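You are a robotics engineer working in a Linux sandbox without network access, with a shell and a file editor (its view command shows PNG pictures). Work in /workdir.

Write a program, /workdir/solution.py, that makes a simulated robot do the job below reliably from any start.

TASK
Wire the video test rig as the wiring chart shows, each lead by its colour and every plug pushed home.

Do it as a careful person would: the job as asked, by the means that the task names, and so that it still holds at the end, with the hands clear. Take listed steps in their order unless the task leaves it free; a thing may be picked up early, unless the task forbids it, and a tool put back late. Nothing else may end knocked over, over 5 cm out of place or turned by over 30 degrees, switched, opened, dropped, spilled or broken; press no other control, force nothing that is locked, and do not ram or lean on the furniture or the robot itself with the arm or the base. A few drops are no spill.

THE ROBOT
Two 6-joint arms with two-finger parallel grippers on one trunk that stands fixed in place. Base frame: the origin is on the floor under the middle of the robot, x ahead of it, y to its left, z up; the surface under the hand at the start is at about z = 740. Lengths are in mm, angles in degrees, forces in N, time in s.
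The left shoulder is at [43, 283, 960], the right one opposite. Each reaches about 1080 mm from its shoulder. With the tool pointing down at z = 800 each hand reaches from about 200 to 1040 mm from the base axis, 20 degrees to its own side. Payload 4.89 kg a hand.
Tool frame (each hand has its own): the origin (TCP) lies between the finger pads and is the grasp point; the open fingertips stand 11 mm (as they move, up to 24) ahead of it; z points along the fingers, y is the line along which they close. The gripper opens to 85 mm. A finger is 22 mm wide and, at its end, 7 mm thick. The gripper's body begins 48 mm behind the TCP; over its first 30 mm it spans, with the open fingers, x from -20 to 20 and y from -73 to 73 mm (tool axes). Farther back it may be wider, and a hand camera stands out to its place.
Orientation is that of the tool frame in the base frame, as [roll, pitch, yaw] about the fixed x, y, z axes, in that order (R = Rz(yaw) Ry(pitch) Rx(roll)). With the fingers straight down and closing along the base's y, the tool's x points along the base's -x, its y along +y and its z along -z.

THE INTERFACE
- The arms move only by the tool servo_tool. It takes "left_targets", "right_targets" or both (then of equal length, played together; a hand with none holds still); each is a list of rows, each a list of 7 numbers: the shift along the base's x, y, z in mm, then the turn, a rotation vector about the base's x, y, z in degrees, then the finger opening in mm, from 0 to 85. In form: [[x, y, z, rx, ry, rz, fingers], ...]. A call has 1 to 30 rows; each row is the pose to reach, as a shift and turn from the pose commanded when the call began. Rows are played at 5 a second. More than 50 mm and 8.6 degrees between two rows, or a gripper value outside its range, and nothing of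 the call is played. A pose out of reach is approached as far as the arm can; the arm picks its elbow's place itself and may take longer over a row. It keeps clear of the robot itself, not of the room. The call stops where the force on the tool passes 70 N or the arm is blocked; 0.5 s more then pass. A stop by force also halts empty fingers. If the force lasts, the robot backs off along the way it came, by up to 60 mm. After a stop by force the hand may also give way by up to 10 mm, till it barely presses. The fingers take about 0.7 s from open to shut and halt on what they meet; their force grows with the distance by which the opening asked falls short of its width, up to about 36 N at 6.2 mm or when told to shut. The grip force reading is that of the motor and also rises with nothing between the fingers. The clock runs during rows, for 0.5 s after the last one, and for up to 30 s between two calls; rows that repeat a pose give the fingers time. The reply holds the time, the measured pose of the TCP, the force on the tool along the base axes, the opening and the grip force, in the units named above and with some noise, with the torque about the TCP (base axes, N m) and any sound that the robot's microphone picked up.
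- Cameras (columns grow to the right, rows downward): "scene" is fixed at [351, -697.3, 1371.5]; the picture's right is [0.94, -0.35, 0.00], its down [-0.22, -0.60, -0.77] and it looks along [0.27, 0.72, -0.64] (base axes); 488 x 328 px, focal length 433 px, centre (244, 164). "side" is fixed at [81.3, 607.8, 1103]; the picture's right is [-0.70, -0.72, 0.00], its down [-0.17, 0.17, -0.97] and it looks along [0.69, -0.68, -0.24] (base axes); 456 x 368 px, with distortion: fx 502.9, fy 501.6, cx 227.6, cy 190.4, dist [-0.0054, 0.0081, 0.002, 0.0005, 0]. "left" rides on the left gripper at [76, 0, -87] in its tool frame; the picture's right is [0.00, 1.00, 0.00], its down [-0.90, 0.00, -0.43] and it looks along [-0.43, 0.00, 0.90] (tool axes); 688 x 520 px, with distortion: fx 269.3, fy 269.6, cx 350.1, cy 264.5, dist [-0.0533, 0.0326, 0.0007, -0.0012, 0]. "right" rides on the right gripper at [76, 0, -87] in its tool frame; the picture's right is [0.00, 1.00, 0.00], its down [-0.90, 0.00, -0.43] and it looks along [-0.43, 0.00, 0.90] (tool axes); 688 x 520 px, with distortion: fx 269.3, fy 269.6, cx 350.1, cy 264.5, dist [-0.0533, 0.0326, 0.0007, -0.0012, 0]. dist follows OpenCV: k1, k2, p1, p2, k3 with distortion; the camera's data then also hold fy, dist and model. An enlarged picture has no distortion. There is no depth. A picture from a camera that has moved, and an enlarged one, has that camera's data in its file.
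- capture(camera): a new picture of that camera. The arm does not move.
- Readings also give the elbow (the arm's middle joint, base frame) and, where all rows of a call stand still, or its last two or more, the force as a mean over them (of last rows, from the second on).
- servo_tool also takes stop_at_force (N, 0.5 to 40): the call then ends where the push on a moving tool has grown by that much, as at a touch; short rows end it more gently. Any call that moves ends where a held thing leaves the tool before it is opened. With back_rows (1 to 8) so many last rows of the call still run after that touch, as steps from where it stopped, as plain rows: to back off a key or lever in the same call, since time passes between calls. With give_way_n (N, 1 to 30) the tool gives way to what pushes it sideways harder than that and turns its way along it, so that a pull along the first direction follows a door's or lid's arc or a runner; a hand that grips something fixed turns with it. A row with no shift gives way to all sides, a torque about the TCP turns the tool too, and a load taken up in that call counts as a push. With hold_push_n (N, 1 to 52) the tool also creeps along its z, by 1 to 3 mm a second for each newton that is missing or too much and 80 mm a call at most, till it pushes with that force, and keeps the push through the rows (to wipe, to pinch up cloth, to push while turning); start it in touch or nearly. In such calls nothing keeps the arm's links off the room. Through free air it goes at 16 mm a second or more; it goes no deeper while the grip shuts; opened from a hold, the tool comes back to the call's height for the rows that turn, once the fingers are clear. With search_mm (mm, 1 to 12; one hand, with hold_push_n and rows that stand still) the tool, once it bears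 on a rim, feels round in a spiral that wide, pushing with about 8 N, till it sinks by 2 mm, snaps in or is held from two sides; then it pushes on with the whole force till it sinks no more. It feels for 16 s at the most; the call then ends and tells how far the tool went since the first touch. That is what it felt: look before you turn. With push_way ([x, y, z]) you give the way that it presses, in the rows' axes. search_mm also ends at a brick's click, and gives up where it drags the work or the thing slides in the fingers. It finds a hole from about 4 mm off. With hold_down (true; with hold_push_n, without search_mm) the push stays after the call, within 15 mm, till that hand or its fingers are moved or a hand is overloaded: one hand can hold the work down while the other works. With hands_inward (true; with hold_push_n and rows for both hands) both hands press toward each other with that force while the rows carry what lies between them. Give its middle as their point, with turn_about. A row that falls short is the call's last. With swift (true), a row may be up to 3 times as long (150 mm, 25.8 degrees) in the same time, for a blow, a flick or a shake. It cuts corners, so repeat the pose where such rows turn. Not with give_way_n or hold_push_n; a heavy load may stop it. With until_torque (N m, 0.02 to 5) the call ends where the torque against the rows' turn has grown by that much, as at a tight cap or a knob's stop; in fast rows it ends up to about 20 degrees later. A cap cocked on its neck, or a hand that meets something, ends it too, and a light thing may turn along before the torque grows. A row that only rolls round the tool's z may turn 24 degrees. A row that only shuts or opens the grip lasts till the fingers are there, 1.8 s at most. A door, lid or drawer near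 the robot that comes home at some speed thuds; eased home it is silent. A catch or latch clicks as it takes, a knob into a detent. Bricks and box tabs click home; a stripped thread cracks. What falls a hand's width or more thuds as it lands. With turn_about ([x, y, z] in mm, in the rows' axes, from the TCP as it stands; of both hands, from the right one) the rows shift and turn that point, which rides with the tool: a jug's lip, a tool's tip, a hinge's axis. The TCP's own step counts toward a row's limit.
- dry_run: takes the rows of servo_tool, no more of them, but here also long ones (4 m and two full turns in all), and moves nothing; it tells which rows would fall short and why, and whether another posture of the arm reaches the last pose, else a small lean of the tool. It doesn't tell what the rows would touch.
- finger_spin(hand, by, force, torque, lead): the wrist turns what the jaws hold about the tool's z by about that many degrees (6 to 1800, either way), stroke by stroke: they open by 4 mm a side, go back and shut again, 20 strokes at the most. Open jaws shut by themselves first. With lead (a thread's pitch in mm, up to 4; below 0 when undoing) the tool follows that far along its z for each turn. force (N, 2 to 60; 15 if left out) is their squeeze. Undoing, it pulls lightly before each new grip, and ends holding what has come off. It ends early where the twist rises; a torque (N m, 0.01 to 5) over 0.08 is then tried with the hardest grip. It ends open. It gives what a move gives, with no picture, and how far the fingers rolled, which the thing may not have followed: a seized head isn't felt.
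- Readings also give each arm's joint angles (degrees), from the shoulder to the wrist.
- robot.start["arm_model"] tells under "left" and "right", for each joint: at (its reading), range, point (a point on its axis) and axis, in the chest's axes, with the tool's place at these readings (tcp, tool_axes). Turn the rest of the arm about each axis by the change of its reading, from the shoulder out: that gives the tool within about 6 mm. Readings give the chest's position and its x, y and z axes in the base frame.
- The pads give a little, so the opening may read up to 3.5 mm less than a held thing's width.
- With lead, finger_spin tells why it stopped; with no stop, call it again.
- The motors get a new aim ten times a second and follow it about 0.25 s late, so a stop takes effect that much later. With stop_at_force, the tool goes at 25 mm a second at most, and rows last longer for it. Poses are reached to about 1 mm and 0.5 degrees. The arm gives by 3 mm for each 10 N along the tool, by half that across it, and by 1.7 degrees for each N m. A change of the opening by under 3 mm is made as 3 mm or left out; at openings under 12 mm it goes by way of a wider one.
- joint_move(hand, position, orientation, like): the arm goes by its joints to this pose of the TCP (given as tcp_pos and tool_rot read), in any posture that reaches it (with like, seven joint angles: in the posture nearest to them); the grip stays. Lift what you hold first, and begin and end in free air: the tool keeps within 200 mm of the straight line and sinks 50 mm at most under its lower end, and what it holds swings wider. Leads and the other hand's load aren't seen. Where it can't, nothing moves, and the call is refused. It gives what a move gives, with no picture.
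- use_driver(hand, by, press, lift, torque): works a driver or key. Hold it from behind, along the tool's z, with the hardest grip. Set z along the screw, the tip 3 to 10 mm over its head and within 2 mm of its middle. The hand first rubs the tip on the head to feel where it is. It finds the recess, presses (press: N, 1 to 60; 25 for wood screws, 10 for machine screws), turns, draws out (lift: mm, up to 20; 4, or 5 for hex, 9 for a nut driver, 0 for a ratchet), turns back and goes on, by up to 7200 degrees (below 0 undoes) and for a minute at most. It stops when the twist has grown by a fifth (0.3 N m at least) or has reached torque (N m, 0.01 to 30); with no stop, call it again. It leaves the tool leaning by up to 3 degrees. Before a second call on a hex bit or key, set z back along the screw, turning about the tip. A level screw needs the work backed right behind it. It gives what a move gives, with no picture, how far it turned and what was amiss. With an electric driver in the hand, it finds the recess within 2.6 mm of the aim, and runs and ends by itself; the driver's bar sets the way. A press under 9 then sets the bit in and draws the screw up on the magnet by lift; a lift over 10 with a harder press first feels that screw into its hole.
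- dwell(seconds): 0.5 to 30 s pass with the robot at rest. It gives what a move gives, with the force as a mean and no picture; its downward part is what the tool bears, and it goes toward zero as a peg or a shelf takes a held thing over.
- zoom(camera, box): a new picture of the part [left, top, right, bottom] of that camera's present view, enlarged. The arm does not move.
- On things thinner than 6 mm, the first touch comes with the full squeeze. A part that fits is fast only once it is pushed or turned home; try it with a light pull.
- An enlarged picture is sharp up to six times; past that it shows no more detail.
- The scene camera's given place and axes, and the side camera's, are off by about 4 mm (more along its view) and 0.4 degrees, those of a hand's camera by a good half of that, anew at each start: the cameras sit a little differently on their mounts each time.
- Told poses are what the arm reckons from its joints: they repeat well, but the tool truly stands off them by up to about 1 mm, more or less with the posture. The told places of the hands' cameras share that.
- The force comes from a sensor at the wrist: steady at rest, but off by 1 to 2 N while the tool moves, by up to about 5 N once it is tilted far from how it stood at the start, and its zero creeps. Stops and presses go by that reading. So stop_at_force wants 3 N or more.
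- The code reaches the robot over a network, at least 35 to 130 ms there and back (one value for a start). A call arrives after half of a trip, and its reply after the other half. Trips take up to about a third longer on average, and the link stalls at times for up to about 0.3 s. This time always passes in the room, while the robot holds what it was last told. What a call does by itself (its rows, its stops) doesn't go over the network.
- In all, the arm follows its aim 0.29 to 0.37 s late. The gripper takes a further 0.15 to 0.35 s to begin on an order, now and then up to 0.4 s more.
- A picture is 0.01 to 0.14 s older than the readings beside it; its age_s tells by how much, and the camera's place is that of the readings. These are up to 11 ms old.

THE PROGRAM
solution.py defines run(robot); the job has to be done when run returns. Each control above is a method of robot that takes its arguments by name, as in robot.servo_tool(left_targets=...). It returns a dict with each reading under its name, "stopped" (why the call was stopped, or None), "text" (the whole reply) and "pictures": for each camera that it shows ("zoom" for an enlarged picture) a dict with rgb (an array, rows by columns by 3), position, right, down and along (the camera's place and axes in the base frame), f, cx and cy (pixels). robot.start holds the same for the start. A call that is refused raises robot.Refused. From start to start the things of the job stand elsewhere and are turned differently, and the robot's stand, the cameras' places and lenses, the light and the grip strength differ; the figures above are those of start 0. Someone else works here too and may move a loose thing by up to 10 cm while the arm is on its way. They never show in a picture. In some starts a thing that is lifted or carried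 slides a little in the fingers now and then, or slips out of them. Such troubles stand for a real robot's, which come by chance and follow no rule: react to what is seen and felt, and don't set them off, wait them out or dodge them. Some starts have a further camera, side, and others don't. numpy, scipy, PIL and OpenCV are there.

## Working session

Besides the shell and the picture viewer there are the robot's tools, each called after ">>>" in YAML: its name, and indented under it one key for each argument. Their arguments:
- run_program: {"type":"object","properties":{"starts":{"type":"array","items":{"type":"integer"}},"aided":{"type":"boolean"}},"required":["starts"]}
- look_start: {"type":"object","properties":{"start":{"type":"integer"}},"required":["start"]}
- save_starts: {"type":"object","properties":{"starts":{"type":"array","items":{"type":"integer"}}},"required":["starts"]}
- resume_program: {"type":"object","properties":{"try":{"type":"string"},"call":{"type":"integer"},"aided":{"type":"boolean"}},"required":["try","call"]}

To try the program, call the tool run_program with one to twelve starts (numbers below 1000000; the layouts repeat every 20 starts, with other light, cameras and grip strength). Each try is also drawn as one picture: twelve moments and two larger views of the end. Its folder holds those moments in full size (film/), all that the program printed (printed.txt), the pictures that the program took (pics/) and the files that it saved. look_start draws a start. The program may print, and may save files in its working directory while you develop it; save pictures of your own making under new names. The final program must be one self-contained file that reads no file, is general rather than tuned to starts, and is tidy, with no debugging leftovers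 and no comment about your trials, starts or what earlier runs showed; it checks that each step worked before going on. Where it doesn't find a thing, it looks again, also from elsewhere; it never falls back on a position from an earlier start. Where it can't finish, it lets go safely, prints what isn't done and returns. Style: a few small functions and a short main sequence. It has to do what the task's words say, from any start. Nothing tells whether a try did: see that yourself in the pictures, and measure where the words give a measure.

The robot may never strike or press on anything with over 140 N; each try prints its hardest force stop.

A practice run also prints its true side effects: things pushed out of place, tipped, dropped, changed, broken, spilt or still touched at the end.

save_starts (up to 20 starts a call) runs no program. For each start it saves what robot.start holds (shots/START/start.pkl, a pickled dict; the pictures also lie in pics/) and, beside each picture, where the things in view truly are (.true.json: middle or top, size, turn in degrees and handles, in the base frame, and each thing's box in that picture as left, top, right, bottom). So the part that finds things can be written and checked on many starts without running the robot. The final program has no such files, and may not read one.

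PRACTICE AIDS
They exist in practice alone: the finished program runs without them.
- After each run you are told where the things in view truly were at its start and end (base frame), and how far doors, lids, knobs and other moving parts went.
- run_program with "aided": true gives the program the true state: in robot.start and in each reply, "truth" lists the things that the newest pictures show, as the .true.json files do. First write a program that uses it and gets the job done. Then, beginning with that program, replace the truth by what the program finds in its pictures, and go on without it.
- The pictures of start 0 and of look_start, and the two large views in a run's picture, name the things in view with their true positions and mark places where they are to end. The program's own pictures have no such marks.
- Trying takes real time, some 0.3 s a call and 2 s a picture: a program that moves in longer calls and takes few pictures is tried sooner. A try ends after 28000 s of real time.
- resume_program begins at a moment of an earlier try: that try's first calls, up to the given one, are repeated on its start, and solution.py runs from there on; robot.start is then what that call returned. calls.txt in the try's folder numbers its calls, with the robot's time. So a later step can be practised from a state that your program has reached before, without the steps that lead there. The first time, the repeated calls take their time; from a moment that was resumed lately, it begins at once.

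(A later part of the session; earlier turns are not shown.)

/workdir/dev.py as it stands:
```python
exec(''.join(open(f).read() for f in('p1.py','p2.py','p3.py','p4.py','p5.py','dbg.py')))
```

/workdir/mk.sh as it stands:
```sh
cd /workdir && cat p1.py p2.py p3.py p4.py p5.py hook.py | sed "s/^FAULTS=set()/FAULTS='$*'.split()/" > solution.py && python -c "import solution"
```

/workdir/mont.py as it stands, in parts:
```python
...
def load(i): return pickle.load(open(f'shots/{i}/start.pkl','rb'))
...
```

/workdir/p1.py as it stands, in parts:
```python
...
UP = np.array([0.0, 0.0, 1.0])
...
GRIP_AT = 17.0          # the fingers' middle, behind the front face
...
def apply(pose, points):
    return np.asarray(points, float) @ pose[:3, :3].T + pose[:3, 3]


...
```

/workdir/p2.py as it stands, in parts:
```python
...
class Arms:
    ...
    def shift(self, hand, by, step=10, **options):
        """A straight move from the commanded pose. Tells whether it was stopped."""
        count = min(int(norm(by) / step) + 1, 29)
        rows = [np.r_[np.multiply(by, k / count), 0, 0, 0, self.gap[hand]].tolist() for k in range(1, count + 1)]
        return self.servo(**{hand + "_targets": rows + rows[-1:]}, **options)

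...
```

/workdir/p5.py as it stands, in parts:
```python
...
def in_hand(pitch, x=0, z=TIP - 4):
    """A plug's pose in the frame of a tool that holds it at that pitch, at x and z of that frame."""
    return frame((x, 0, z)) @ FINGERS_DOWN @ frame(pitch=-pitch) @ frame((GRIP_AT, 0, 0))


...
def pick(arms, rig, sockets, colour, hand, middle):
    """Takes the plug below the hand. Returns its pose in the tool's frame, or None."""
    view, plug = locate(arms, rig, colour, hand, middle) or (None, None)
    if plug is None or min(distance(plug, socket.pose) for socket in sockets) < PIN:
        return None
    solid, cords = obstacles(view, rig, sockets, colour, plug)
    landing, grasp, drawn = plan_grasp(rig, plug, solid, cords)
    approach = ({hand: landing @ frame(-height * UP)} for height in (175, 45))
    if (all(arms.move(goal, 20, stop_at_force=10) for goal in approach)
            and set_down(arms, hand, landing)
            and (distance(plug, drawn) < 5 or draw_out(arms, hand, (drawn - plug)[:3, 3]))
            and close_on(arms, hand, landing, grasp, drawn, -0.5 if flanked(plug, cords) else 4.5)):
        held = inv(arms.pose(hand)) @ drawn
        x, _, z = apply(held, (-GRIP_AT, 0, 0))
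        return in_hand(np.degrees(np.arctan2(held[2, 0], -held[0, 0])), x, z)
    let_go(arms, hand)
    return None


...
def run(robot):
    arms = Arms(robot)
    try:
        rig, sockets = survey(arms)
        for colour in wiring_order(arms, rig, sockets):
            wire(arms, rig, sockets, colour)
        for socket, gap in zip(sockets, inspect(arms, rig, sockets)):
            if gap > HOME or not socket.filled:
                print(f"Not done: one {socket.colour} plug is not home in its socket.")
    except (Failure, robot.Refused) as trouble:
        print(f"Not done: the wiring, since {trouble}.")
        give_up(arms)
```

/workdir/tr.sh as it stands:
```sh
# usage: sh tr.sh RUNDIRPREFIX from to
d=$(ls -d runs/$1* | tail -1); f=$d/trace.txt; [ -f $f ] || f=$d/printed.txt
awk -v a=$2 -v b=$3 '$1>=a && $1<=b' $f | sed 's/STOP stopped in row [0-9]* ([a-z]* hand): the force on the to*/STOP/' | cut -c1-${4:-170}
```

```bash
cd /workdir; python stats4.py 048 900; grep -h inspect runs/048_start25[46]/trace.txt; sh tr.sh 048_start256 700 1260 200 | grep -v "set_down\|plan\| #" | cut -c1-190 | head -90
```

```text
048_start243
    649 purple: T649 F(l,carry1 0.2) !carry T727 @-138,278,6/94 @-95,-200,8/-81 * *
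048_start247
    669 purple: T669 F(l,carry1 0.4) !carry T753 @-175,264,7/93 @-95,-207,6/-64 pull LAY !carry T884 @-131,204,8/87 @-140,-276,8/-84 * *
048_start251
    655 purple: T655 F(l,carry1 0.2) !carry T733 @-127,277,7/95 @-94,-201,5/-82 * *
048_start254
    660 purple: T660 F(l,carry1 0.2) !carry T741 @-142,278,7/97 @-98,-201,7/-80 pull LAY !carry T870 @-131,203,6/88 @-149,-259,7/-67 * *
    999 white: T999 pull LAY !carry T1118 @-174,284,8/93 @-132,-199,6/-93 * *
048_start255
    649 purple: T649 F(l,carry1 0.5) !carry T728 @-193,253,6/89 @-93,-214,7/-62 * *
048_start256
    662 purple: T662 F(l,carry1 0.4) !carry T742 @-172,250,6/88 @-89,-214,6/-59 pull LAY !carry T868 @-130,202,7/83 @-134,-265,6/-67 * *
    995 white: T995 pull LAY !carry T1114 @-155,288,5/88 @-130,-198,4/-89 * *
 1256 inspect [-1.7  0.1 -0.1 -0.6 -1.7 -1.  -3.  -2.8 -1.   0.2  1.4  2.8  5.4 -0.4] [1, 1, 1, 1, 1, 1, 1, 1, 1, 1, 1, 1, 1, 1]
 1255 inspect [-1.1 -0.6  0.  -1.9 -2.1 -1.4 -1.7 -1.7 -0.2  3.1  5.1  8.4  5.3 -1. ] [1, 1, 1, 1, 1, 1, 1, 1, 1, 1, 1, 1, 1, 1]
  715 carry True
  722    FAULT drop left carry 1 0.4 [-140.1  263.5  134.7]
  723    carry l [-140.1  263.5  134.7] F[1.4 0.1 1.2] g16.7  heard: thud
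  725 put_down
  739   -> carry False
  742 take 135
  756 pick purple left
  778    FLANKED
  783 pick purple right
  806 carry True
  814    carry l [-183.8  221.8  152.6] F[ 5.4 -0.4 -1.1] g12.9 r [-150.1 -188.7  149.5] F[-1.6 -1.1  1.5] g13.3 STOP
  814 lay_anew right left
  814 put_down
  848    lay_anew r [-130.  -302.5  539.8] F[-1.2  0.2 -0.3] g13.3 
  848 put_down
  864   -> carry False
  868 take 170
  882 pick purple left
  904 pick purple right
  928 carry True
  955 insert right purple
  966    enter r tip [10.3  0.1 -0.9] F[-1.3 -0.7  0.3] g12.9 STOP
  970    press_home r tip [16.5 -0.  -1. ] F[-4.  -1.4 -0.3] g12.9 STOP heard: snap
  976 insert left purple
  988    enter l tip [ 9.7  0.3 -0.7] F[0.7 0.2 1. ] g12.9 STOP
  992    press_home l tip [15.4  0.  -0.9] F[ 1.3 -1.  -1.1] g12.9 STOP heard: snap
  995 wire white
  995 take 100
 1003 pick white left
 1026 pick white right
 1052 carry True
 1059    carry l [-177.6  283.1  149.4] F[ 1.4 -0.8  1.6] g12.9 r [-175.4 -151.9  147.5] F[ 0.5 -2.4 -0.5] g12.9 STOP
 1059 lay_anew left right
 1059 put_down
 1091    lay_anew l [-134.   300.4  475.7] F[ 1.7 -0.6 -0.2] g12.9 
 1094    lay_anew l [-130.7  301.4  539.3] F[1.7 0.  1.2] g12.9 
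 1094 put_down
 1110   -> carry False
 1114 take 135
 1127 pick white left
 1151 pick white right
 1174 carry True
 1201 insert left white
 1212    enter l tip [ 9.7 -0.1 -0.6] F[ 2.1 -1.1  0.6] g12.9 STOP
 1216    press_home l tip [15.4 -0.1 -0.6] F[-0.2 -0.9  0.4] g12.9 STOP heard: snap
 1222 insert right white
 1233    enter r tip [ 8.   0.2 -1.6] F[-2.2 -0.7 -1.8] g12.9 STOP
 1236    press_home r tip [10.9  0.1 -1.7] F[-4.  -1.5 -3.1] g12.9 STOP
 1240    rock r tip [10.6  0.3 -3.4] F[-18.6  -4.7  -3.4] g12.9 
 1243    rock r tip [18.1  0.3 -2. ] F[-17.4  -4.4  -3.9] g12.9  heard: snap
 1255 inspect [-1.1 -0.6  0.  -1.9 -2.1 -1.4 -1.7 -1.7 -0.2  3.1  5.1  8.4  5.3 -1. ] [1, 1, 1, 1, 1, 1, 1, 1, 1, 1, 1, 1, 1, 1]
 1255 END
```

View /workdir/runs/048_start256/film.png

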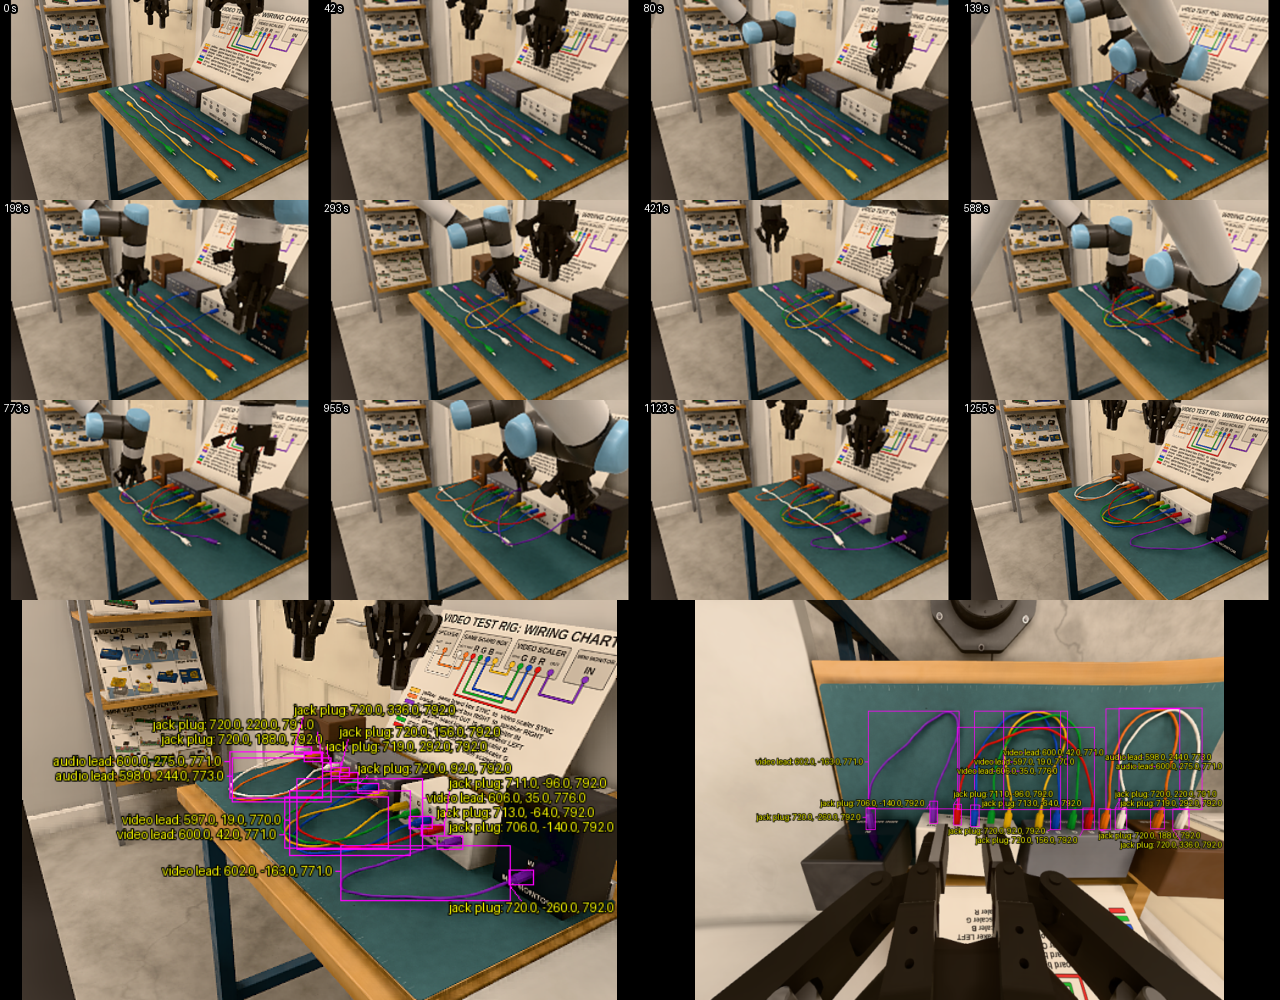

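```bash
cd /workdir; sh mk.sh drop every
```

```text
(no output)
```

>>> run_program:
  starts: [260,261,263,265,266,268,269,271]
  aided: true

```text
start 260: the program ran to its end; ended at 1522 s after 616 calls; force stops 0; side effects: none; picture: runs/049_start260/film.png
truly, at the start (base frame, mm): video lead middle [742.0, 48.0, 753.0]; jack plug middle [742.0, 280.0, 756.0], turned -59.0 degrees; jack plug middle [742.0, -184.0, 756.0], turned -20.0 degrees; audio lead middle [711.0, -98.0, 753.0]; jack plug middle [711.0, 134.0, 756.0], turned -62.0 degrees; jack plug middle [711.0, -330.0, 756.0], turned -53.0 degrees; video lead middle [680.0, 36.0, 753.0]; jack plug middle [680.0, 268.0, 756.0], turned -62.0 degrees; jack plug middle [680.0, -196.0, 756.0], turned -53.0 degrees; video lead middle [649.0, -84.0, 753.0]; jack plug middle [649.0, 148.0, 756.0], turned -63.0 degrees; jack plug middle [649.0, -316.0, 756.0], turned -32.0 degrees; audio lead middle [618.0, 54.0, 753.0]; jack plug middle [618.0, 286.0, 756.0], turned -40.0 degrees; jack plug middle [618.0, -178.0, 756.0], turned -24.0 degrees; video lead middle [587.0, -96.0, 753.0]
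truly, at the end (base frame, mm): video lead middle [652.0, -39.0, 769.0]; jack plug middle [770.0, 42.0, 792.0], turned 10.0 degrees; jack plug middle [771.0, -123.0, 792.0], turned 97.0 degrees; audio lead middle [650.0, 192.0, 770.0]; jack plug middle [771.0, 241.0, 792.0], turned 36.0 degrees; jack plug middle [770.0, 138.0, 792.0], turned 150.0 degrees; video lead middle [650.0, -251.0, 770.0]; jack plug middle [771.0, -199.0, 792.0], turned 37.0 degrees; jack plug middle [770.0, -310.0, 792.0], turned 132.0 degrees; video lead middle [663.0, -25.0, 778.0]; jack plug middle [770.0, 106.0, 792.0], turned 64.0 degrees; jack plug middle [771.0, -155.0, 792.0], turned 180.0 degrees; audio lead middle [649.0, 230.0, 772.0]; jack plug middle [771.0, 285.0, 792.0], turned -168.0 degrees; jack plug middle [771.0, 170.0, 792.0], turned -7.0 degrees; video lead middle [650.0, -20.0, 770.0]
snapped 14 max gap 2.1

start 261: the program ran to its end; ended at 1557 s after 619 calls; force stops 0; side effects: none; picture: runs/049_start261/film.png
truly, at the start (base frame, mm): video lead middle [735.0, -6.0, 753.0]; jack plug middle [736.0, 226.0, 756.0], turned -68.0 degrees; jack plug middle [735.0, -238.0, 756.0], turned -14.0 degrees; audio lead middle [704.0, -152.0, 753.0]; jack plug middle [704.0, 80.0, 756.0], turned -70.0 degrees; jack plug middle [703.0, -384.0, 756.0], turned -48.0 degrees; video lead middle [673.0, -18.0, 753.0]; jack plug middle [674.0, 214.0, 756.0], turned -70.0 degrees; jack plug middle [673.0, -250.0, 756.0], turned -48.0 degrees; video lead middle [642.0, -138.0, 753.0]; jack plug middle [643.0, 94.0, 756.0], turned -67.0 degrees; jack plug middle [641.0, -370.0, 756.0], turned -25.0 degrees; audio lead middle [611.0, 0.0, 753.0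]; jack plug middle [612.0, 232.0, 756.0], turned -39.0 degrees; jack plug middle [611.0, -232.0, 756.0], turned -19.0 degrees; video lead middle [580.0, -150.0, 753.0]
truly, at the end (base frame, mm): video lead middle [645.0, -93.0, 769.0]; jack plug middle [764.0, -12.0, 792.0], turned 71.0 degrees; jack plug middle [763.0, -177.0, 792.0], turned 107.0 degrees; audio lead middle [644.0, 137.0, 770.0]; jack plug middle [764.0, 187.0, 792.0], turned -32.0 degrees; jack plug middle [764.0, 84.0, 792.0], turned 149.0 degrees; video lead middle [643.0, -305.0, 770.0]; jack plug middle [763.0, -253.0, 792.0], turned -87.0 degrees; jack plug middle [763.0, -364.0, 792.0], turned -179.0 degrees; video lead middle [657.0, -79.0, 778.0]; jack plug middle [764.0, 52.0, 792.0], turned -7.0 degrees; jack plug middle [763.0, -209.0, 792.0], turned -109.0 degrees; audio lead middle [643.0, 174.0, 772.0]; jack plug middle [764.0, 231.0, 792.0], turned -118.0 degrees; jack plug middle [764.0, 116.0, 792.0], turned 52.0 degrees; video lead middle [643.0, -74.0, 770.0]
snapped 14 max gap 0.8

start 263: the program ran to its end; ended at 1561 s after 618 calls; force stops 0; side effects: none; picture: runs/049_start263/film.png
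truly, at the start (base frame, mm): video lead middle [692.0, 198.0, 753.0]; jack plug middle [692.0, 430.0, 756.0], turned -59.0 degrees; jack plug middle [692.0, -34.0, 756.0], turned -20.0 degrees; audio lead middle [661.0, 52.0, 753.0]; jack plug middle [661.0, 284.0, 756.0], turned -62.0 degrees; jack plug middle [661.0, -180.0, 756.0], turned -53.0 degrees; video lead middle [630.0, 186.0, 753.0]; jack plug middle [630.0, 418.0, 756.0], turned -62.0 degrees; jack plug middle [630.0, -46.0, 756.0], turned -53.0 degrees; video lead middle [599.0, 66.0, 753.0]; jack plug middle [599.0, 298.0, 756.0], turned -63.0 degrees; jack plug middle [599.0, -166.0, 756.0], turned -32.0 degrees; audio lead middle [568.0, 204.0, 753.0]; jack plug middle [568.0, 436.0, 756.0], turned -40.0 degrees; jack plug middle [568.0, -28.0, 756.0], turned -24.0 degrees; video lead middle [537.0, 54.0, 753.0]
truly, at the end (base frame, mm): video lead middle [602.0, 113.0, 769.0]; jack plug middle [720.0, 192.0, 792.0], turned 40.0 degrees; jack plug middle [720.0, 28.0, 792.0], turned 113.0 degrees; audio lead middle [602.0, 348.0, 771.0]; jack plug middle [721.0, 391.0, 792.0], turned -51.0 degrees; jack plug middle [721.0, 288.0, 792.0], turned -92.0 degrees; video lead middle [600.0, -101.0, 770.0]; jack plug middle [720.0, -48.0, 792.0], turned 75.0 degrees; jack plug middle [720.0, -160.0, 792.0], turned -118.0 degrees; video lead middle [613.0, 125.0, 778.0]; jack plug middle [720.0, 256.0, 792.0], turned -1.0 degrees; jack plug middle [720.0, -4.0, 792.0], turned -174.0 degrees; audio lead middle [599.0, 380.0, 772.0]; jack plug middle [720.0, 435.0, 792.0], turned -122.0 degrees; jack plug middle [720.0, 320.0, 792.0], turned -88.0 degrees; video lead middle [600.0, 133.0, 771.0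]
snapped 14 max gap 4.1

start 265: the program ran to its end; ended at 1901 s after 756 calls; force stops 0; side effects: none; picture: runs/049_start265/film.png
truly, at the start (base frame, mm): video lead middle [692.0, 148.0, 753.0]; jack plug middle [692.0, 380.0, 756.0], turned -59.0 degrees; jack plug middle [692.0, -84.0, 756.0], turned -20.0 degrees; audio lead middle [661.0, 2.0, 753.0]; jack plug middle [661.0, 234.0, 756.0], turned -62.0 degrees; jack plug middle [661.0, -230.0, 756.0], turned -53.0 degrees; video lead middle [630.0, 136.0, 753.0]; jack plug middle [630.0, 368.0, 756.0], turned -62.0 degrees; jack plug middle [630.0, -96.0, 756.0], turned -53.0 degrees; video lead middle [599.0, 16.0, 753.0]; jack plug middle [599.0, 248.0, 756.0], turned -63.0 degrees; jack plug middle [599.0, -216.0, 756.0], turned -32.0 degrees; audio lead middle [568.0, 154.0, 753.0]; jack plug middle [568.0, 386.0, 756.0], turned -40.0 degrees; jack plug middle [568.0, -78.0, 756.0], turned -24.0 degrees; video lead middle [537.0, 4.0, 753.0]
truly, at the end (base frame, mm): video lead middle [602.0, 61.0, 770.0]; jack plug middle [720.0, 143.0, 792.0], turned 28.0 degrees; jack plug middle [721.0, -23.0, 792.0], turned 114.0 degrees; audio lead middle [601.0, 306.0, 769.0]; jack plug middle [720.0, 342.0, 792.0], turned 77.0 degrees; jack plug middle [720.0, 239.0, 792.0], turned 121.0 degrees; video lead middle [603.0, -140.0, 767.0]; jack plug middle [720.0, -210.0, 792.0], turned -58.0 degrees; jack plug middle [721.0, -99.0, 792.0], turned -131.0 degrees; video lead middle [613.0, 75.0, 778.0]; jack plug middle [721.0, 207.0, 792.0], turned 75.0 degrees; jack plug middle [720.0, -55.0, 792.0], turned 169.0 degrees; audio lead middle [600.0, 333.0, 772.0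]; jack plug middle [720.0, 386.0, 792.0], turned -124.0 degrees; jack plug middle [721.0, 270.0, 792.0], turned 45.0 degrees; video lead middle [600.0, 82.0, 771.0]
snapped 14 max gap 4.7

start 266: the program ran to its end; ended at 1474 s after 614 calls; force stops 0; side effects: none; picture: runs/049_start266/film.png
truly, at the start (base frame, mm): video lead middle [677.0, -7.0, 753.0]; jack plug middle [679.0, 225.0, 756.0], turned -68.0 degrees; jack plug middle [676.0, -239.0, 756.0], turned -14.0 degrees; audio lead middle [645.0, -152.0, 753.0]; jack plug middle [647.0, 79.0, 756.0], turned -70.0 degrees; jack plug middle [644.0, -385.0, 756.0], turned -48.0 degrees; video lead middle [615.0, -18.0, 753.0]; jack plug middle [617.0, 214.0, 756.0], turned -70.0 degrees; jack plug middle [614.0, -250.0, 756.0], turned -48.0 degrees; video lead middle [583.0, -138.0, 753.0]; jack plug middle [585.0, 94.0, 756.0], turned -67.0 degrees; jack plug middle [582.0, -370.0, 756.0], turned -25.0 degrees; audio lead middle [554.0, 0.0, 753.0]; jack plug middle [555.0, 232.0, 756.0], turned -40.0 degrees; jack plug middle [552.0, -232.0, 756.0], turned -19.0 degrees; video lead middle [521.0, -150.0, 753.0]
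truly, at the end (base frame, mm): video lead middle [587.0, -93.0, 769.0]; jack plug middle [705.0, -12.0, 792.0], turned 59.0 degrees; jack plug middle [705.0, -177.0, 792.0], turned 116.0 degrees; audio lead middle [586.0, 137.0, 770.0]; jack plug middle [707.0, 186.0, 792.0], turned 76.0 degrees; jack plug middle [706.0, 84.0, 792.0], turned 120.0 degrees; video lead middle [584.0, -307.0, 770.0]; jack plug middle [704.0, -253.0, 792.0], turned 18.0 degrees; jack plug middle [703.0, -365.0, 792.0], turned -155.0 degrees; video lead middle [598.0, -79.0, 778.0]; jack plug middle [706.0, 52.0, 792.0], turned -49.0 degrees; jack plug middle [704.0, -209.0, 792.0], turned 118.0 degrees; audio lead middle [586.0, 175.0, 772.0]; jack plug middle [707.0, 230.0, 792.0], turned 114.0 degrees; jack plug middle [707.0, 116.0, 792.0], turned 70.0 degrees; video lead middle [584.0, -74.0, 770.0]
snapped 14 max gap 5.0

start 268: the program ran to its end; ended at 1786 s after 706 calls; force stops 0; side effects: none; picture: runs/049_start268/film.png
truly, at the start (base frame, mm): video lead middle [689.0, 192.0, 753.0]; jack plug middle [692.0, 424.0, 756.0], turned -69.0 degrees; jack plug middle [685.0, -40.0, 756.0], turned -15.0 degrees; audio lead middle [656.0, 46.0, 753.0]; jack plug middle [659.0, 278.0, 756.0], turned -70.0 degrees; jack plug middle [652.0, -186.0, 756.0], turned -48.0 degrees; video lead middle [627.0, 181.0, 753.0]; jack plug middle [630.0, 413.0, 756.0], turned -70.0 degrees; jack plug middle [623.0, -51.0, 756.0], turned -48.0 degrees; video lead middle [594.0, 61.0, 753.0]; jack plug middle [597.0, 293.0, 756.0], turned -68.0 degrees; jack plug middle [590.0, -171.0, 756.0], turned -26.0 degrees; audio lead middle [565.0, 200.0, 753.0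]; jack plug middle [568.0, 431.0, 756.0], turned -40.0 degrees; jack plug middle [561.0, -32.0, 756.0], turned -19.0 degrees; video lead middle [532.0, 50.0, 753.0]
truly, at the end (base frame, mm): video lead middle [598.0, 106.0, 769.0]; jack plug middle [717.0, 186.0, 792.0], turned 69.0 degrees; jack plug middle [715.0, 21.0, 792.0], turned 96.0 degrees; audio lead middle [599.0, 334.0, 770.0]; jack plug middle [720.0, 384.0, 792.0], turned 4.0 degrees; jack plug middle [719.0, 281.0, 792.0], turned -91.0 degrees; video lead middle [594.0, -109.0, 769.0]; jack plug middle [714.0, -55.0, 792.0], turned -57.0 degrees; jack plug middle [712.0, -167.0, 792.0], turned 104.0 degrees; video lead middle [609.0, 120.0, 778.0]; jack plug middle [718.0, 250.0, 792.0], turned -58.0 degrees; jack plug middle [714.0, -11.0, 792.0], turned -109.0 degrees; audio lead middle [599.0, 376.0, 771.0]; jack plug middle [721.0, 428.0, 792.0], turned 116.0 degrees; jack plug middle [719.0, 313.0, 792.0], turned -88.0 degrees; video lead middle [595.0, 124.0, 770.0]
snapped 14 max gap 2.9

start 269: the program ran to its end; ended at 2171 s after 857 calls; force stops 0; side effects: none; picture: runs/049_start269/film.png
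truly, at the start (base frame, mm): video lead middle [679.0, 56.0, 753.0]; jack plug middle [682.0, 288.0, 756.0], turned -150.0 degrees; jack plug middle [676.0, -176.0, 756.0], turned 1.0 degrees; audio lead middle [646.0, -89.0, 753.0]; jack plug middle [649.0, 142.0, 756.0], turned -151.0 degrees; jack plug middle [642.0, -321.0, 756.0], turned -5.0 degrees; video lead middle [617.0, 45.0, 753.0]; jack plug middle [620.0, 277.0, 756.0], turned -150.0 degrees; jack plug middle [613.0, -187.0, 756.0], turned -3.0 degrees; video lead middle [584.0, -75.0, 753.0]; jack plug middle [587.0, 157.0, 756.0], turned -146.0 degrees; jack plug middle [581.0, -307.0, 756.0], turned -5.0 degrees; audio lead middle [555.0, 64.0, 753.0]; jack plug middle [559.0, 296.0, 756.0], turned -144.0 degrees; jack plug middle [552.0, -168.0, 756.0], turned -3.0 degrees; video lead middle [522.0, -86.0, 753.0]
truly, at the end (base frame, mm): video lead middle [587.0, -31.0, 770.0]; jack plug middle [706.0, 50.0, 792.0], turned 73.0 degrees; jack plug middle [705.0, -115.0, 792.0], turned 141.0 degrees; audio lead middle [588.0, 200.0, 770.0]; jack plug middle [709.0, 247.0, 792.0], turned 19.0 degrees; jack plug middle [708.0, 145.0, 792.0], turned -145.0 degrees; video lead middle [583.0, -243.0, 770.0]; jack plug middle [704.0, -191.0, 792.0], turned -46.0 degrees; jack plug middle [702.0, -303.0, 792.0], turned 159.0 degrees; video lead middle [598.0, -17.0, 780.0]; jack plug middle [707.0, 114.0, 792.0], turned 68.0 degrees; jack plug middle [704.0, -147.0, 792.0], turned 110.0 degrees; audio lead middle [591.0, 231.0, 771.0]; jack plug middle [710.0, 291.0, 792.0], turned -122.0 degrees; jack plug middle [708.0, 178.0, 792.0], turned 92.0 degrees; video lead middle [585.0, -11.0, 772.0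]
snapped 14 max gap 0.3

start 271: the program ran to its end; ended at 1831 s after 729 calls; force stops 1, the hardest at 70 N; side effects: none; picture: runs/049_start271/film.png
truly, at the start (base frame, mm): video lead middle [696.0, 97.0, 753.0]; jack plug middle [693.0, 329.0, 756.0], turned -67.0 degrees; jack plug middle [697.0, -135.0, 756.0], turned -13.0 degrees; audio lead middle [666.0, -50.0, 753.0]; jack plug middle [664.0, 182.0, 756.0], turned -69.0 degrees; jack plug middle [668.0, -282.0, 756.0], turned -47.0 degrees; video lead middle [633.0, 84.0, 753.0]; jack plug middle [631.0, 316.0, 756.0], turned -69.0 degrees; jack plug middle [636.0, -148.0, 756.0], turned -47.0 degrees; video lead middle [604.0, -36.0, 753.0]; jack plug middle [602.0, 196.0, 756.0], turned -66.0 degrees; jack plug middle [606.0, -268.0, 756.0], turned -25.0 degrees; audio lead middle [572.0, 102.0, 753.0]; jack plug middle [569.0, 334.0, 756.0], turned -39.0 degrees; jack plug middle [573.0, -130.0, 756.0], turned -18.0 degrees; video lead middle [542.0, -49.0, 753.0]
truly, at the end (base frame, mm): video lead middle [620.0, -26.0, 767.0]; jack plug middle [724.0, 91.0, 792.0], turned 59.0 degrees; jack plug middle [725.0, -74.0, 792.0], turned 136.0 degrees; audio lead middle [602.0, 248.0, 771.0]; jack plug middle [722.0, 290.0, 792.0], turned 45.0 degrees; jack plug middle [723.0, 187.0, 792.0], turned 175.0 degrees; video lead middle [616.0, -181.0, 768.0]; jack plug middle [727.0, -261.0, 792.0], turned -82.0 degrees; jack plug middle [726.0, -149.0, 792.0], turned -90.0 degrees; video lead middle [617.0, 22.0, 777.0]; jack plug middle [723.0, 155.0, 792.0], turned 65.0 degrees; jack plug middle [726.0, -105.0, 792.0], turned -110.0 degrees; audio lead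 middle [602.0, 274.0, 771.0]; jack plug middle [722.0, 334.0, 792.0], turned 141.0 degrees; jack plug middle [723.0, 219.0, 792.0], turned 140.0 degrees; video lead middle [604.0, 26.0, 769.0]
snapped 14 max gap 2.6
```

```bash
cd /workdir; python stats4.py 049 500 | grep -v "^    [0-9]* [a-z]*: T[0-9]* F([^)]*) !carry T[0-9]* @[^ ]* @[^ ]* \* \*$"; grep -n "STOP!" runs/049_*/trace.txt | cut -c1-260
```

```text
049_start260
049_start261
049_start263
049_start265
    44 blue: T44 F(l,carry1 0.4) !carry T138 @-116,295,6/89 !pick @-68,-184,7/-94 T226 @-121,282,6/93 @-72,-186,7/-102 * *
    1185 purple: T1185 F(r,carry1 0.3) !carry T1269 @-85,270,7/71 @-126,-205,7/-84 pull LAY !carry T1394 @-128,206,6/80 @-160,-250,7/-65 * *
    1521 white: T1521 SLIP !carry T1603 @-165,304,8/87 @-163,-180,7/-83 SLIP !carry T1683 @-162,306,6/82 @-170,-172,5/-90 F(r,carry0 1.0) !carry T1769 @-160,309,6/80 @-178,-168,7/-94 * *
049_start266
049_start268
    1110 purple: T1110 SLIP !carry T1184 @-103,286,4/89 @-101,-198,8/-80 SLIP !carry T1267 @-109,276,8/88 @-102,-201,10/-67 F(r,carry0 1.0) !carry T1356 @-106,281,6/81 @-108,-201,7/-83 * *
    1490 white: T1490 F(r,carry0 0.6) !carry T1572 @-160,314,6/88 @-165,-169,6/-91 SLIP !carry T1654 @-159,315,5/86 @-165,-171,9/-85 * *
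049_start269
    43 blue: T43 F(r,carry1 0.3) !carry T136 @-65,307,8/90 @-118,-178,7/-96 !pick T219 @-64,308,6/90 @-122,-175,7/-100 !pick T304 @-66,310,6/90 @-124,-174,7/-101 * *
    429 yellow: T429 pull F(l,carry0 0.9) !carry T507 @-193,162,5/91 @-192,-328,6/-88 pull !carry T589 @-191,161,7/91 @-191,-329,8/-86 * *
    916 red: T916 F(r,carry1 0.4) !carry T996 @-128,182,9/82 @-150,-296,8/-77 pull !carry T1078 @-125,185,7/86 @-150,-298,8/-76 pull !carry T1162 @-124,186,6/86 @-149,-299,7/-79 pull !carry T1244 @-122,187,7/85 @-149,-299,6/-81 pull !carry T1325 @-122,187,6/85 @-150,-301,8/-85 * *
    1445 orange: T1445 pull !carry T1528 @-86,158,8/91 @-69,-331,6/-84 F(r,carry0 0.8) !carry T1612 @-85,164,7/77 @-69,-313,7/-89 * *
049_start271
    1089 purple: T1089 F(l,carry1 0.4) !carry T1170 @-174,260,5/92 @-91,-208,6/-60 pull LAY !carry T1299 @-128,202,5/84 @-150,-263,7/-73 * *
    1425 white: T1425 !pick T1507 @-159,316,5/78 @-167,-160,6/-91 F(l,carry1 0.4) !carry T1604 @-192,293,6/88 @-161,-182,6/-80 SLIP !carry T1690 @-192,295,8/88 @-163,-185,7/-95 * *
runs/049_start261/trace.txt:224: 1303    enter r tip [5.9 0.3 1.5] F[0.1 1.  1.9] g12.8 STOP! stopped in row 2 (right hand): it sank and bears again, or is held from two the right tool went since the first touch: [7.9, 0.3, 1.6]
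runs/049_start265/trace.txt:277: 1585    carry l [-162.7  280.    86.6] F[-0.7 -0.4 -0.1] g0.0 r [-160.4 -142.8   87.5] F[-1.4  0.2 -0.1] g13.4 STOP! stopped in row 4 (left hand): the held thing left the tool; the commanded p
runs/049_start265/trace.txt:291: 1666    carry l [-165.3  270.    86.3] F[-1.3  0.  -0.7] g12.8 r [-165.3 -146.9   85.7] F[-1.4  0.2  0.2] g0.0 STOP! stopped in row 4 (right hand): the held thing left the tool; the commanded 
runs/049_start268/trace.txt:201: 1166    carry l [-101.7  261.5   85.1] F[-0.5  0.2  0.7] g0.0 r [-101.4 -159.9   85.9] F[ 0.5  0.1 -1.3] g12.7 STOP! stopped in row 4 (left hand): the held thing left the tool; the commanded p
runs/049_start268/trace.txt:216: 1250    carry l [-102.4  251.9   86.3] F[-0.3  0.4  0.5] g0.0 r [-105.9 -164.5   86.3] F[ 0.7  0.3 -1. ] g13.2 STOP! stopped in row 4 (left hand): the held thing left the tool; the commanded p
runs/049_start268/trace.txt:282: 1636    carry l [-160.7  281.    86.3] F[ 0.  -0.7  1.3] g0.0 r [-164.8 -134.9   86.8] F[ 0.7  0.  -0.1] g12.7 STOP! stopped in row 4 (left hand): the held thing left the tool; the commanded p
runs/049_start271/trace.txt:256: 1484    close_on r [-163.2 -155.6   36.6] F[ 0.   2.1 12. ] g2.9 STOP! stopped in row 1 (right hand): the force on the tool passed its limit at 70 stops so far: 1, the hardest at 70 N
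runs/049_start271/trace.txt:332: 1672    carry l [-192.6  268.4   39.7] F[-0.5 -0.4 -0.4] g12.7 r [-166.  -158.1   42.3] F[ 0.9 -0.5 -0.9] g0.0 STOP! stopped in row 1 (right hand): the held thing left the tool; the commanded  stops so far: 1, the hardest at 70
```

```bash
cd /workdir && sh tr.sh 049_start271 1420 1535 230; cat t3.py; echo; sh tr.sh 049_start269 1040 1250 200 | grep -v "set_down"
```

```text
 1421    press_home l tip [15.5  0.  -1.5] F[-2.3 -1.5 -2.7] g13.7 STOP heard: snap
 1425 wire white
 1425 take 100
 1432 pick white left
 1433    #561,563 plug white c0.54 a[85.3 -0.  -0.1] at [-160.5  312.8    5.8]
 1433    plan [-21.9   0. ] [ 0. 14.] clear 76.9 cords 99.0 | [-21.9   0. ] [ 0. 14.] clear 76.9 cords 99.0 |
 1453    set_down l [-162.3  291.2   26.1] F[ 0.  -0.7  1.1] g22.1 STOP
 1454 pick white right
 1456    #568,570 plug white c0.48 a[-90.6  -0.    2. ] at [-165.  -178.8    7.4]
 1456    plan [-56.3   0. ] [ 0. 25.] clear 60.8 cords 2.3 | [-21.9   0. ] [ 0. 14.] clear 68.3 cords -10.5 |
 1478    set_down r [-163.5 -121.1   29.9] F[1.6 0.7 1.1] g22.1 STOP
 1483    set_down r [-165.  -157.6   26.4] F[0.9 0.1 0.8] g22.1 STOP
 1484    close_on r [-163.2 -155.6   36.6] F[ 0.   2.1 12. ] g2.9 STOP! stopped in row 1 (right hand): the force on the tool passed its limit at 70 stops so far: 1, the hardest at 70 N
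 1486    let_go r [-162.8 -155.1   36.9] F[ 0.9 -0.1 -0.3] g18.7  stops so far: 1, the hardest at 70 N
 1488    let_go r [-163.8 -131.   138.4] F[ 0.8 -0.3 -0.5] g18.7  stops so far: 1, the hardest at 70 N
 1488   -> pick None
 1493    take l [-162.5  290.2  126.7] F[-0.6 -1.  -0.5] g12.7  stops so far: 1, the hardest at 70 N
 1493 put_down
 1494    put_down l [-162.7  291.2  112. ] F[-0.5 -0.7  0.3] g12.7  stops so far: 1, the hardest at 70 N
 1496    put_down l [-162.1  290.3   51.5] F[-0.4 -0.7  0. ] g12.7  stops so far: 1, the hardest at 70 N
 1499    set_down l [-162.8  291.    26.6] F[ 0.  -0.5  0.6] g12.7 STOP stops so far: 1, the hardest at 70 N
 1501    let_go l [-162.8  291.    26.6] F[-0.4 -0.8  0.2] g18.7  stops so far: 1, the hardest at 70 N
 1503    let_go l [-165.6  265.7  134. ] F[-0.4 -0.7  0. ] g18.7  stops so far: 1, the hardest at 70 N
 1507    move_both l [-99.7 169.6 189.7] F[-0.7 -1.9  0.6] g21.6 r [-100.1 -169.8  190.5] F[ 0.4 -0.9 -0.7] g21.6  stops so far: 1, the hardest at 70 N
 1507 take 135
 1516    move_both l [-80.3 190.1 249.9] F[-0.4 -0.5  0. ] g21.6 r [ -79.9 -190.5  249.2] F[0.1 0.5 0. ] g21.6  stops so far: 1, the hardest at 70 N
 1518    move_both l [-59.7 260.2 300. ] F[-0.5 -0.9 -0.1] g21.6 r [ -59.7 -259.9  300.4] F[-0.1  0.9  0. ] g21.6  stops so far: 1, the hardest at 70 N
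 1520    move_both l [-110.4  119.7  300. ] F[-0.3 -0.7  0.4] g21.6 r [-110.3 -119.5  300.3] F[0.5 0.2 0.3] g21.6  stops so far: 1, the hardest at 70 N
 1524    take l [-149.4  372.1  196.8] F[-0.6 -1.   0.2] g21.6 r [-155.6 -219.3  195.9] F[0.3 0.7 0.3] g21.6  stops so far: 1, the hardest at 70 N
 1524 pick white left
 1525    locate l [-227.5  386.8  196.5] F[-0.1 -0.8  0.1] g21.6  stops so far: 1, the hardest at 70 N
 1525    #598,600 plug white c0.57 a[78.1 -0.  -0.9] at [-158.9  316.     5.2]
 1525    plan [-21.9   0. ] [ 0. 14.] clear 82.8 cords 99.0 | [-21.9   0. ] [ 0. 14.] clear 82.8 cords 99.0 |
 1533    pick l [-172.   252.9  195.8] F[-0.4 -0.4  0.3] g21.6  stops so far: 1, the hardest at 70 N
exec(open('dev.py').read())
import sys
ims=[];names=[]
for a in sys.argv[1].split():
    r,ii=a.split(':'); L=loadlog(r)
    for i in ii.split(','):
        if i[0]=='t': i=min((k for k,e in enumerate(L) if 'view' in e and e['who'] in('<listcomp>','look_both') and e['hand'][0]==i[1] and e['t']>=float(i[2:])))
        i=int(i); ims.append(overlay(L[i])); names.append('%s#%d'%(r[-2:],i))
montage(ims,int(sys.argv[2]),float(sys.argv[3]),names=names)

 1056 carry True
 1057    carry l [-129.6  160.1   28.2] F[-1.8  0.1 -0.4] g12.9 r [-155.5 -274.1   26.2] F[0.  0.  1.5] g12.9 STOP
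 1057 put_down
 1075   -> carry False
 1078 take 170
 1091 pick red left
 1093    #434,436 plug red c0.54 a[86.  -0.  -0.3] at [-124.7  185.4    7.2]
 1093    plan [-21.9   0. ] [ 0. 14.] clear 41.0 cords 3.7 | [-21.9   0. ] [ 0. 14.] clear 41.0 cords 3.7 |
 1114 pick red right
 1116    #441,443 plug red c0.57 a[-75.8  -0.    0.5] at [-149.6 -297.6    8.4]
 1116    plan [-21.9   0. ] [ 0. 14.] clear 76.4 cords 99.0 | [-21.9   0. ] [ 0. 14.] clear 76.4 cords 99.0 |
 1139 carry True
 1140    carry l [-126.2  163.9   26.1] F[-1.6 -0.2  0.7] g12.9 r [-154.2 -276.9   26.1] F[-0.8  1.1  5.2] g12.9 STOP
 1140 put_down
 1158   -> carry False
 1162 take 205
 1175 pick red left
 1176    #464,466 plug red c0.53 a[85.7 -0.  -1. ] at [-123.5  186.     6. ]
 1176    plan [-21.9   0. ] [ 0. 14.] clear 41.1 cords 3.1 | [-21.9   0. ] [ 0. 14.] clear 41.1 cords 3.1 |
 1198 pick red right
 1199    #471,473 plug red c0.53 a[-79.4   0.   -2.9] at [-148.7 -299.3    6.7]
 1199    plan [-21.9   0. ] [ 0. 14.] clear 76.6 cords 99.0 | [-21.9   0. ] [ 0. 14.] clear 76.6 cords 99.0 |
 1221 carry True
 1222    carry l [-125.7  163.9   26.5] F[-1.1  0.  -0.2] g12.9 r [-152.3 -277.3   26.4] F[ 0.9  0.4 -0.6] g12.9 STOP
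 1222 put_down
 1240   -> carry False
 1244 take 240
```

```bash
cd /workdir && cat > t25.py <<'E'
import pickle,glob,numpy as np,sys
from numpy.linalg import inv,norm
np.set_printoptions(precision=1,suppress=True,linewidth=200)
R=[]
for d in sorted(glob.glob('runs/0[34][0-9]_*')):
    try: L=pickle.load(open(d+'/log.pkl','rb')); rig=[e for e in L if e['who']=='rig'][0]['rig']
    except Exception as e: continue
    S=[e for e in L if e['who']=='servo']; last={}
    for k,e in enumerate(S):
        if e['by']=='close_on':
            h=list(e['tool'])[0]; last[h]=e
        if e['by']=='carry' and S[k-1]['by']=='close_on':
            hs=list(e['tool']); mv=max(norm((e['tool'][h]-last[h]['tool'][h])[:3,3]) for h in hs)
            R.append((d[5:],e['t'],bool(e['stop']) and 'left the tool' not in e['stop'],mv,[last[h]['F'][h] for h in hs],[e['F'][h] for h in hs]))
print(len(R),'leg-0 calls; stops',sum(r[2] for r in R))
Fz=np.array([max(f[2] for f in r[4]) for r in R]); print('preload',np.percentile(Fz,[0,5,25,50,75,95,99,100]))
for r in R:
    if r[2]: print(r[0],'%.0f'%r[1],'moved %.1f'%r[3],np.array(r[4]).ravel(),np.array(r[5]).ravel())
E
python t25.py; python t3.py "049_start271:568,570" 2 1.0
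```

```text
865 leg-0 calls; stops 19
preload [-0.5  0.5  1.1  1.6  2.1  3.3  4.9 10.7]
034_start201 803 moved 6.3 [ 0.1  0.1  8.4  1.4 -0.7 -1.3] [-1.1  0.2  3.5  2.1 -0.9 -1.4]
034_start209 304 moved 0.1 [-0.6  0.2  1.2  0.1  0.5  0.8] [-0.9  0.4  0.4 -0.3  0.5  1.1]
034_start209 511 moved 0.6 [-0.6  0.   0.2 -0.5  0.3  2.8] [-0.3  1.4  0.  -0.4  0.6  0.3]
034_start209 808 moved 1.1 [-0.3 -0.1  1.5  0.   0.5  1.5] [-0.3  0.5  1.4 -0.1  0.5  0.2]
034_start209 993 moved 0.1 [ 0.8  1.1  1.1 -0.2  0.   0.2] [0.7 0.5 0.7 0.  0.4 0.6]
035_start229 595 moved 0.5 [ 0.9 -0.4  0.2 -0.7  0.7  2.2] [ 1.3 -0.7  0.4 -3.6  0.3  8.1]
035_start229 1011 moved 0.1 [-0.7 -0.5  0.5 -1.8  0.8  4. ] [-0.7 -0.4  0.2 -0.9  0.2  0. ]
037_start240 454 moved 9.7 [-6.6 -4.8  7. ] [-3.6  1.3 -2. ]
037_start240 504 moved 31.6 [-0.8  0.   1.9] [-3.2  1.5 -1.7]
039_start245 1109 moved 37.1 [-1.8 -1.   4.6] [-1.8  0.4 -0.5]
040_start249 616 moved 0.3 [-0.5 -1.1  2.1  0.   0.3  1. ] [-0.1 -0.6  0.5  0.6  0.2  0.5]
044_start249 689 moved 0.1 [-2.2 -1.6  4.2 -0.5  0.5  3.7] [-0.4 -0.8  0.5  0.9  0.5  0.3]
049_start269 482 moved 0.3 [-0.2 -0.4  2.1  0.5  0.6  0.1] [-0.8 -1.3  1.3  0.1  0.5  0.2]
049_start269 567 moved 0.1 [-0.5 -0.3  1.   0.8  0.3  0.2] [-0.6 -0.4  0.7  0.8  0.2 -0.3]
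049_start269 1057 moved 0.3 [-2.1  0.   0.   0.5  0.5  2.9] [-1.8  0.1 -0.4  0.   0.   1.5]
049_start269 1140 moved 0.3 [-0.7 -0.2  1.  -1.1  1.6  3.9] [-1.6 -0.2  0.7 -0.8  1.1  5.2]
049_start269 1222 moved 0.2 [-1.5  0.   0.8 -1.2  0.5  4.2] [-1.1  0.  -0.2  0.9  0.4 -0.6]
049_start269 1303 moved 0.3 [-2.1  0.3  1.4  0.9  0.2  0. ] [-1.3  0.3 -0.4  0.9 -0.2 -0.1]
049_start269 1506 moved 0.3 [-1.5  1.   0.6 -3.3  1.6 10.7] [-1.5  0.8 -0.2 -0.3  0.8  3.6]
```

View /workdir/v/a.png

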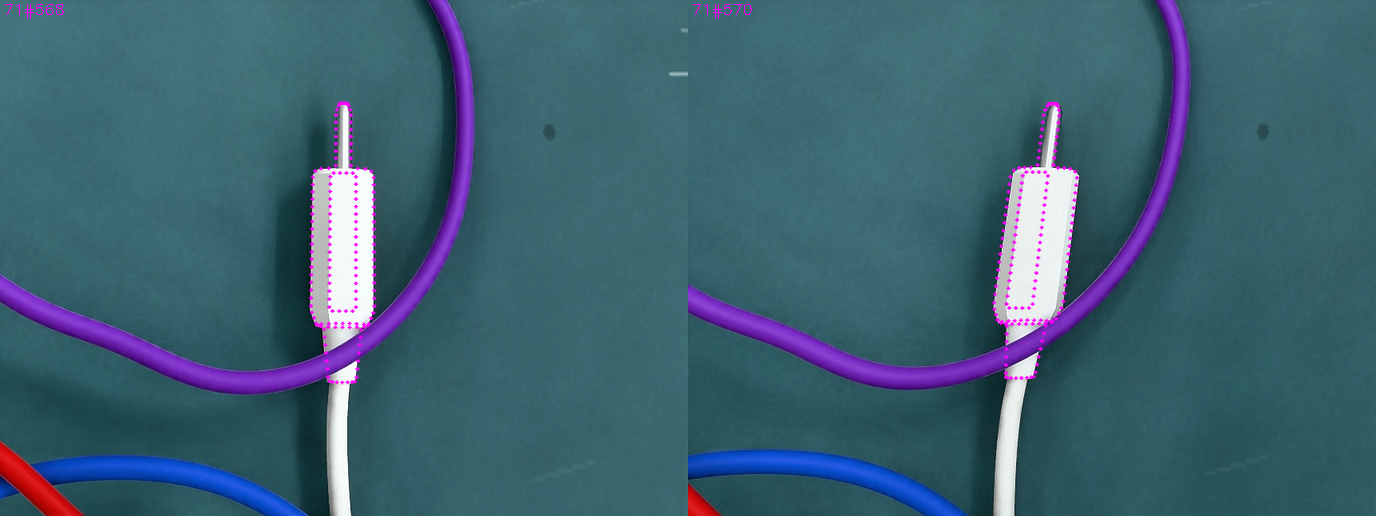

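```bash
cd /workdir && python - <<'E'
s=open('p5.py').read()
old='''        x, _, z = apply(held, (-GRIP_AT, 0, 0))
        return in_hand('''
new='''        x, _, z = apply(held, (-GRIP_AT, 0, 0))
        arms.shift(hand, 2 * UP)      # off the mat, whose touch could trip a force stop
        return in_hand('''
assert old in s
s=s.replace(old,new)
old='''                print(f"Not done: one {socket.colour} plug is not home in its socket.")'''
new='''                print(f"Not done: one {socket.colour} plug is not seen to be home in its socket.")'''
assert old in s
s=s.replace(old,new)
open('p5.py','w').write(s)
E
sh mk.sh drop every
```

```text
(no output)
```

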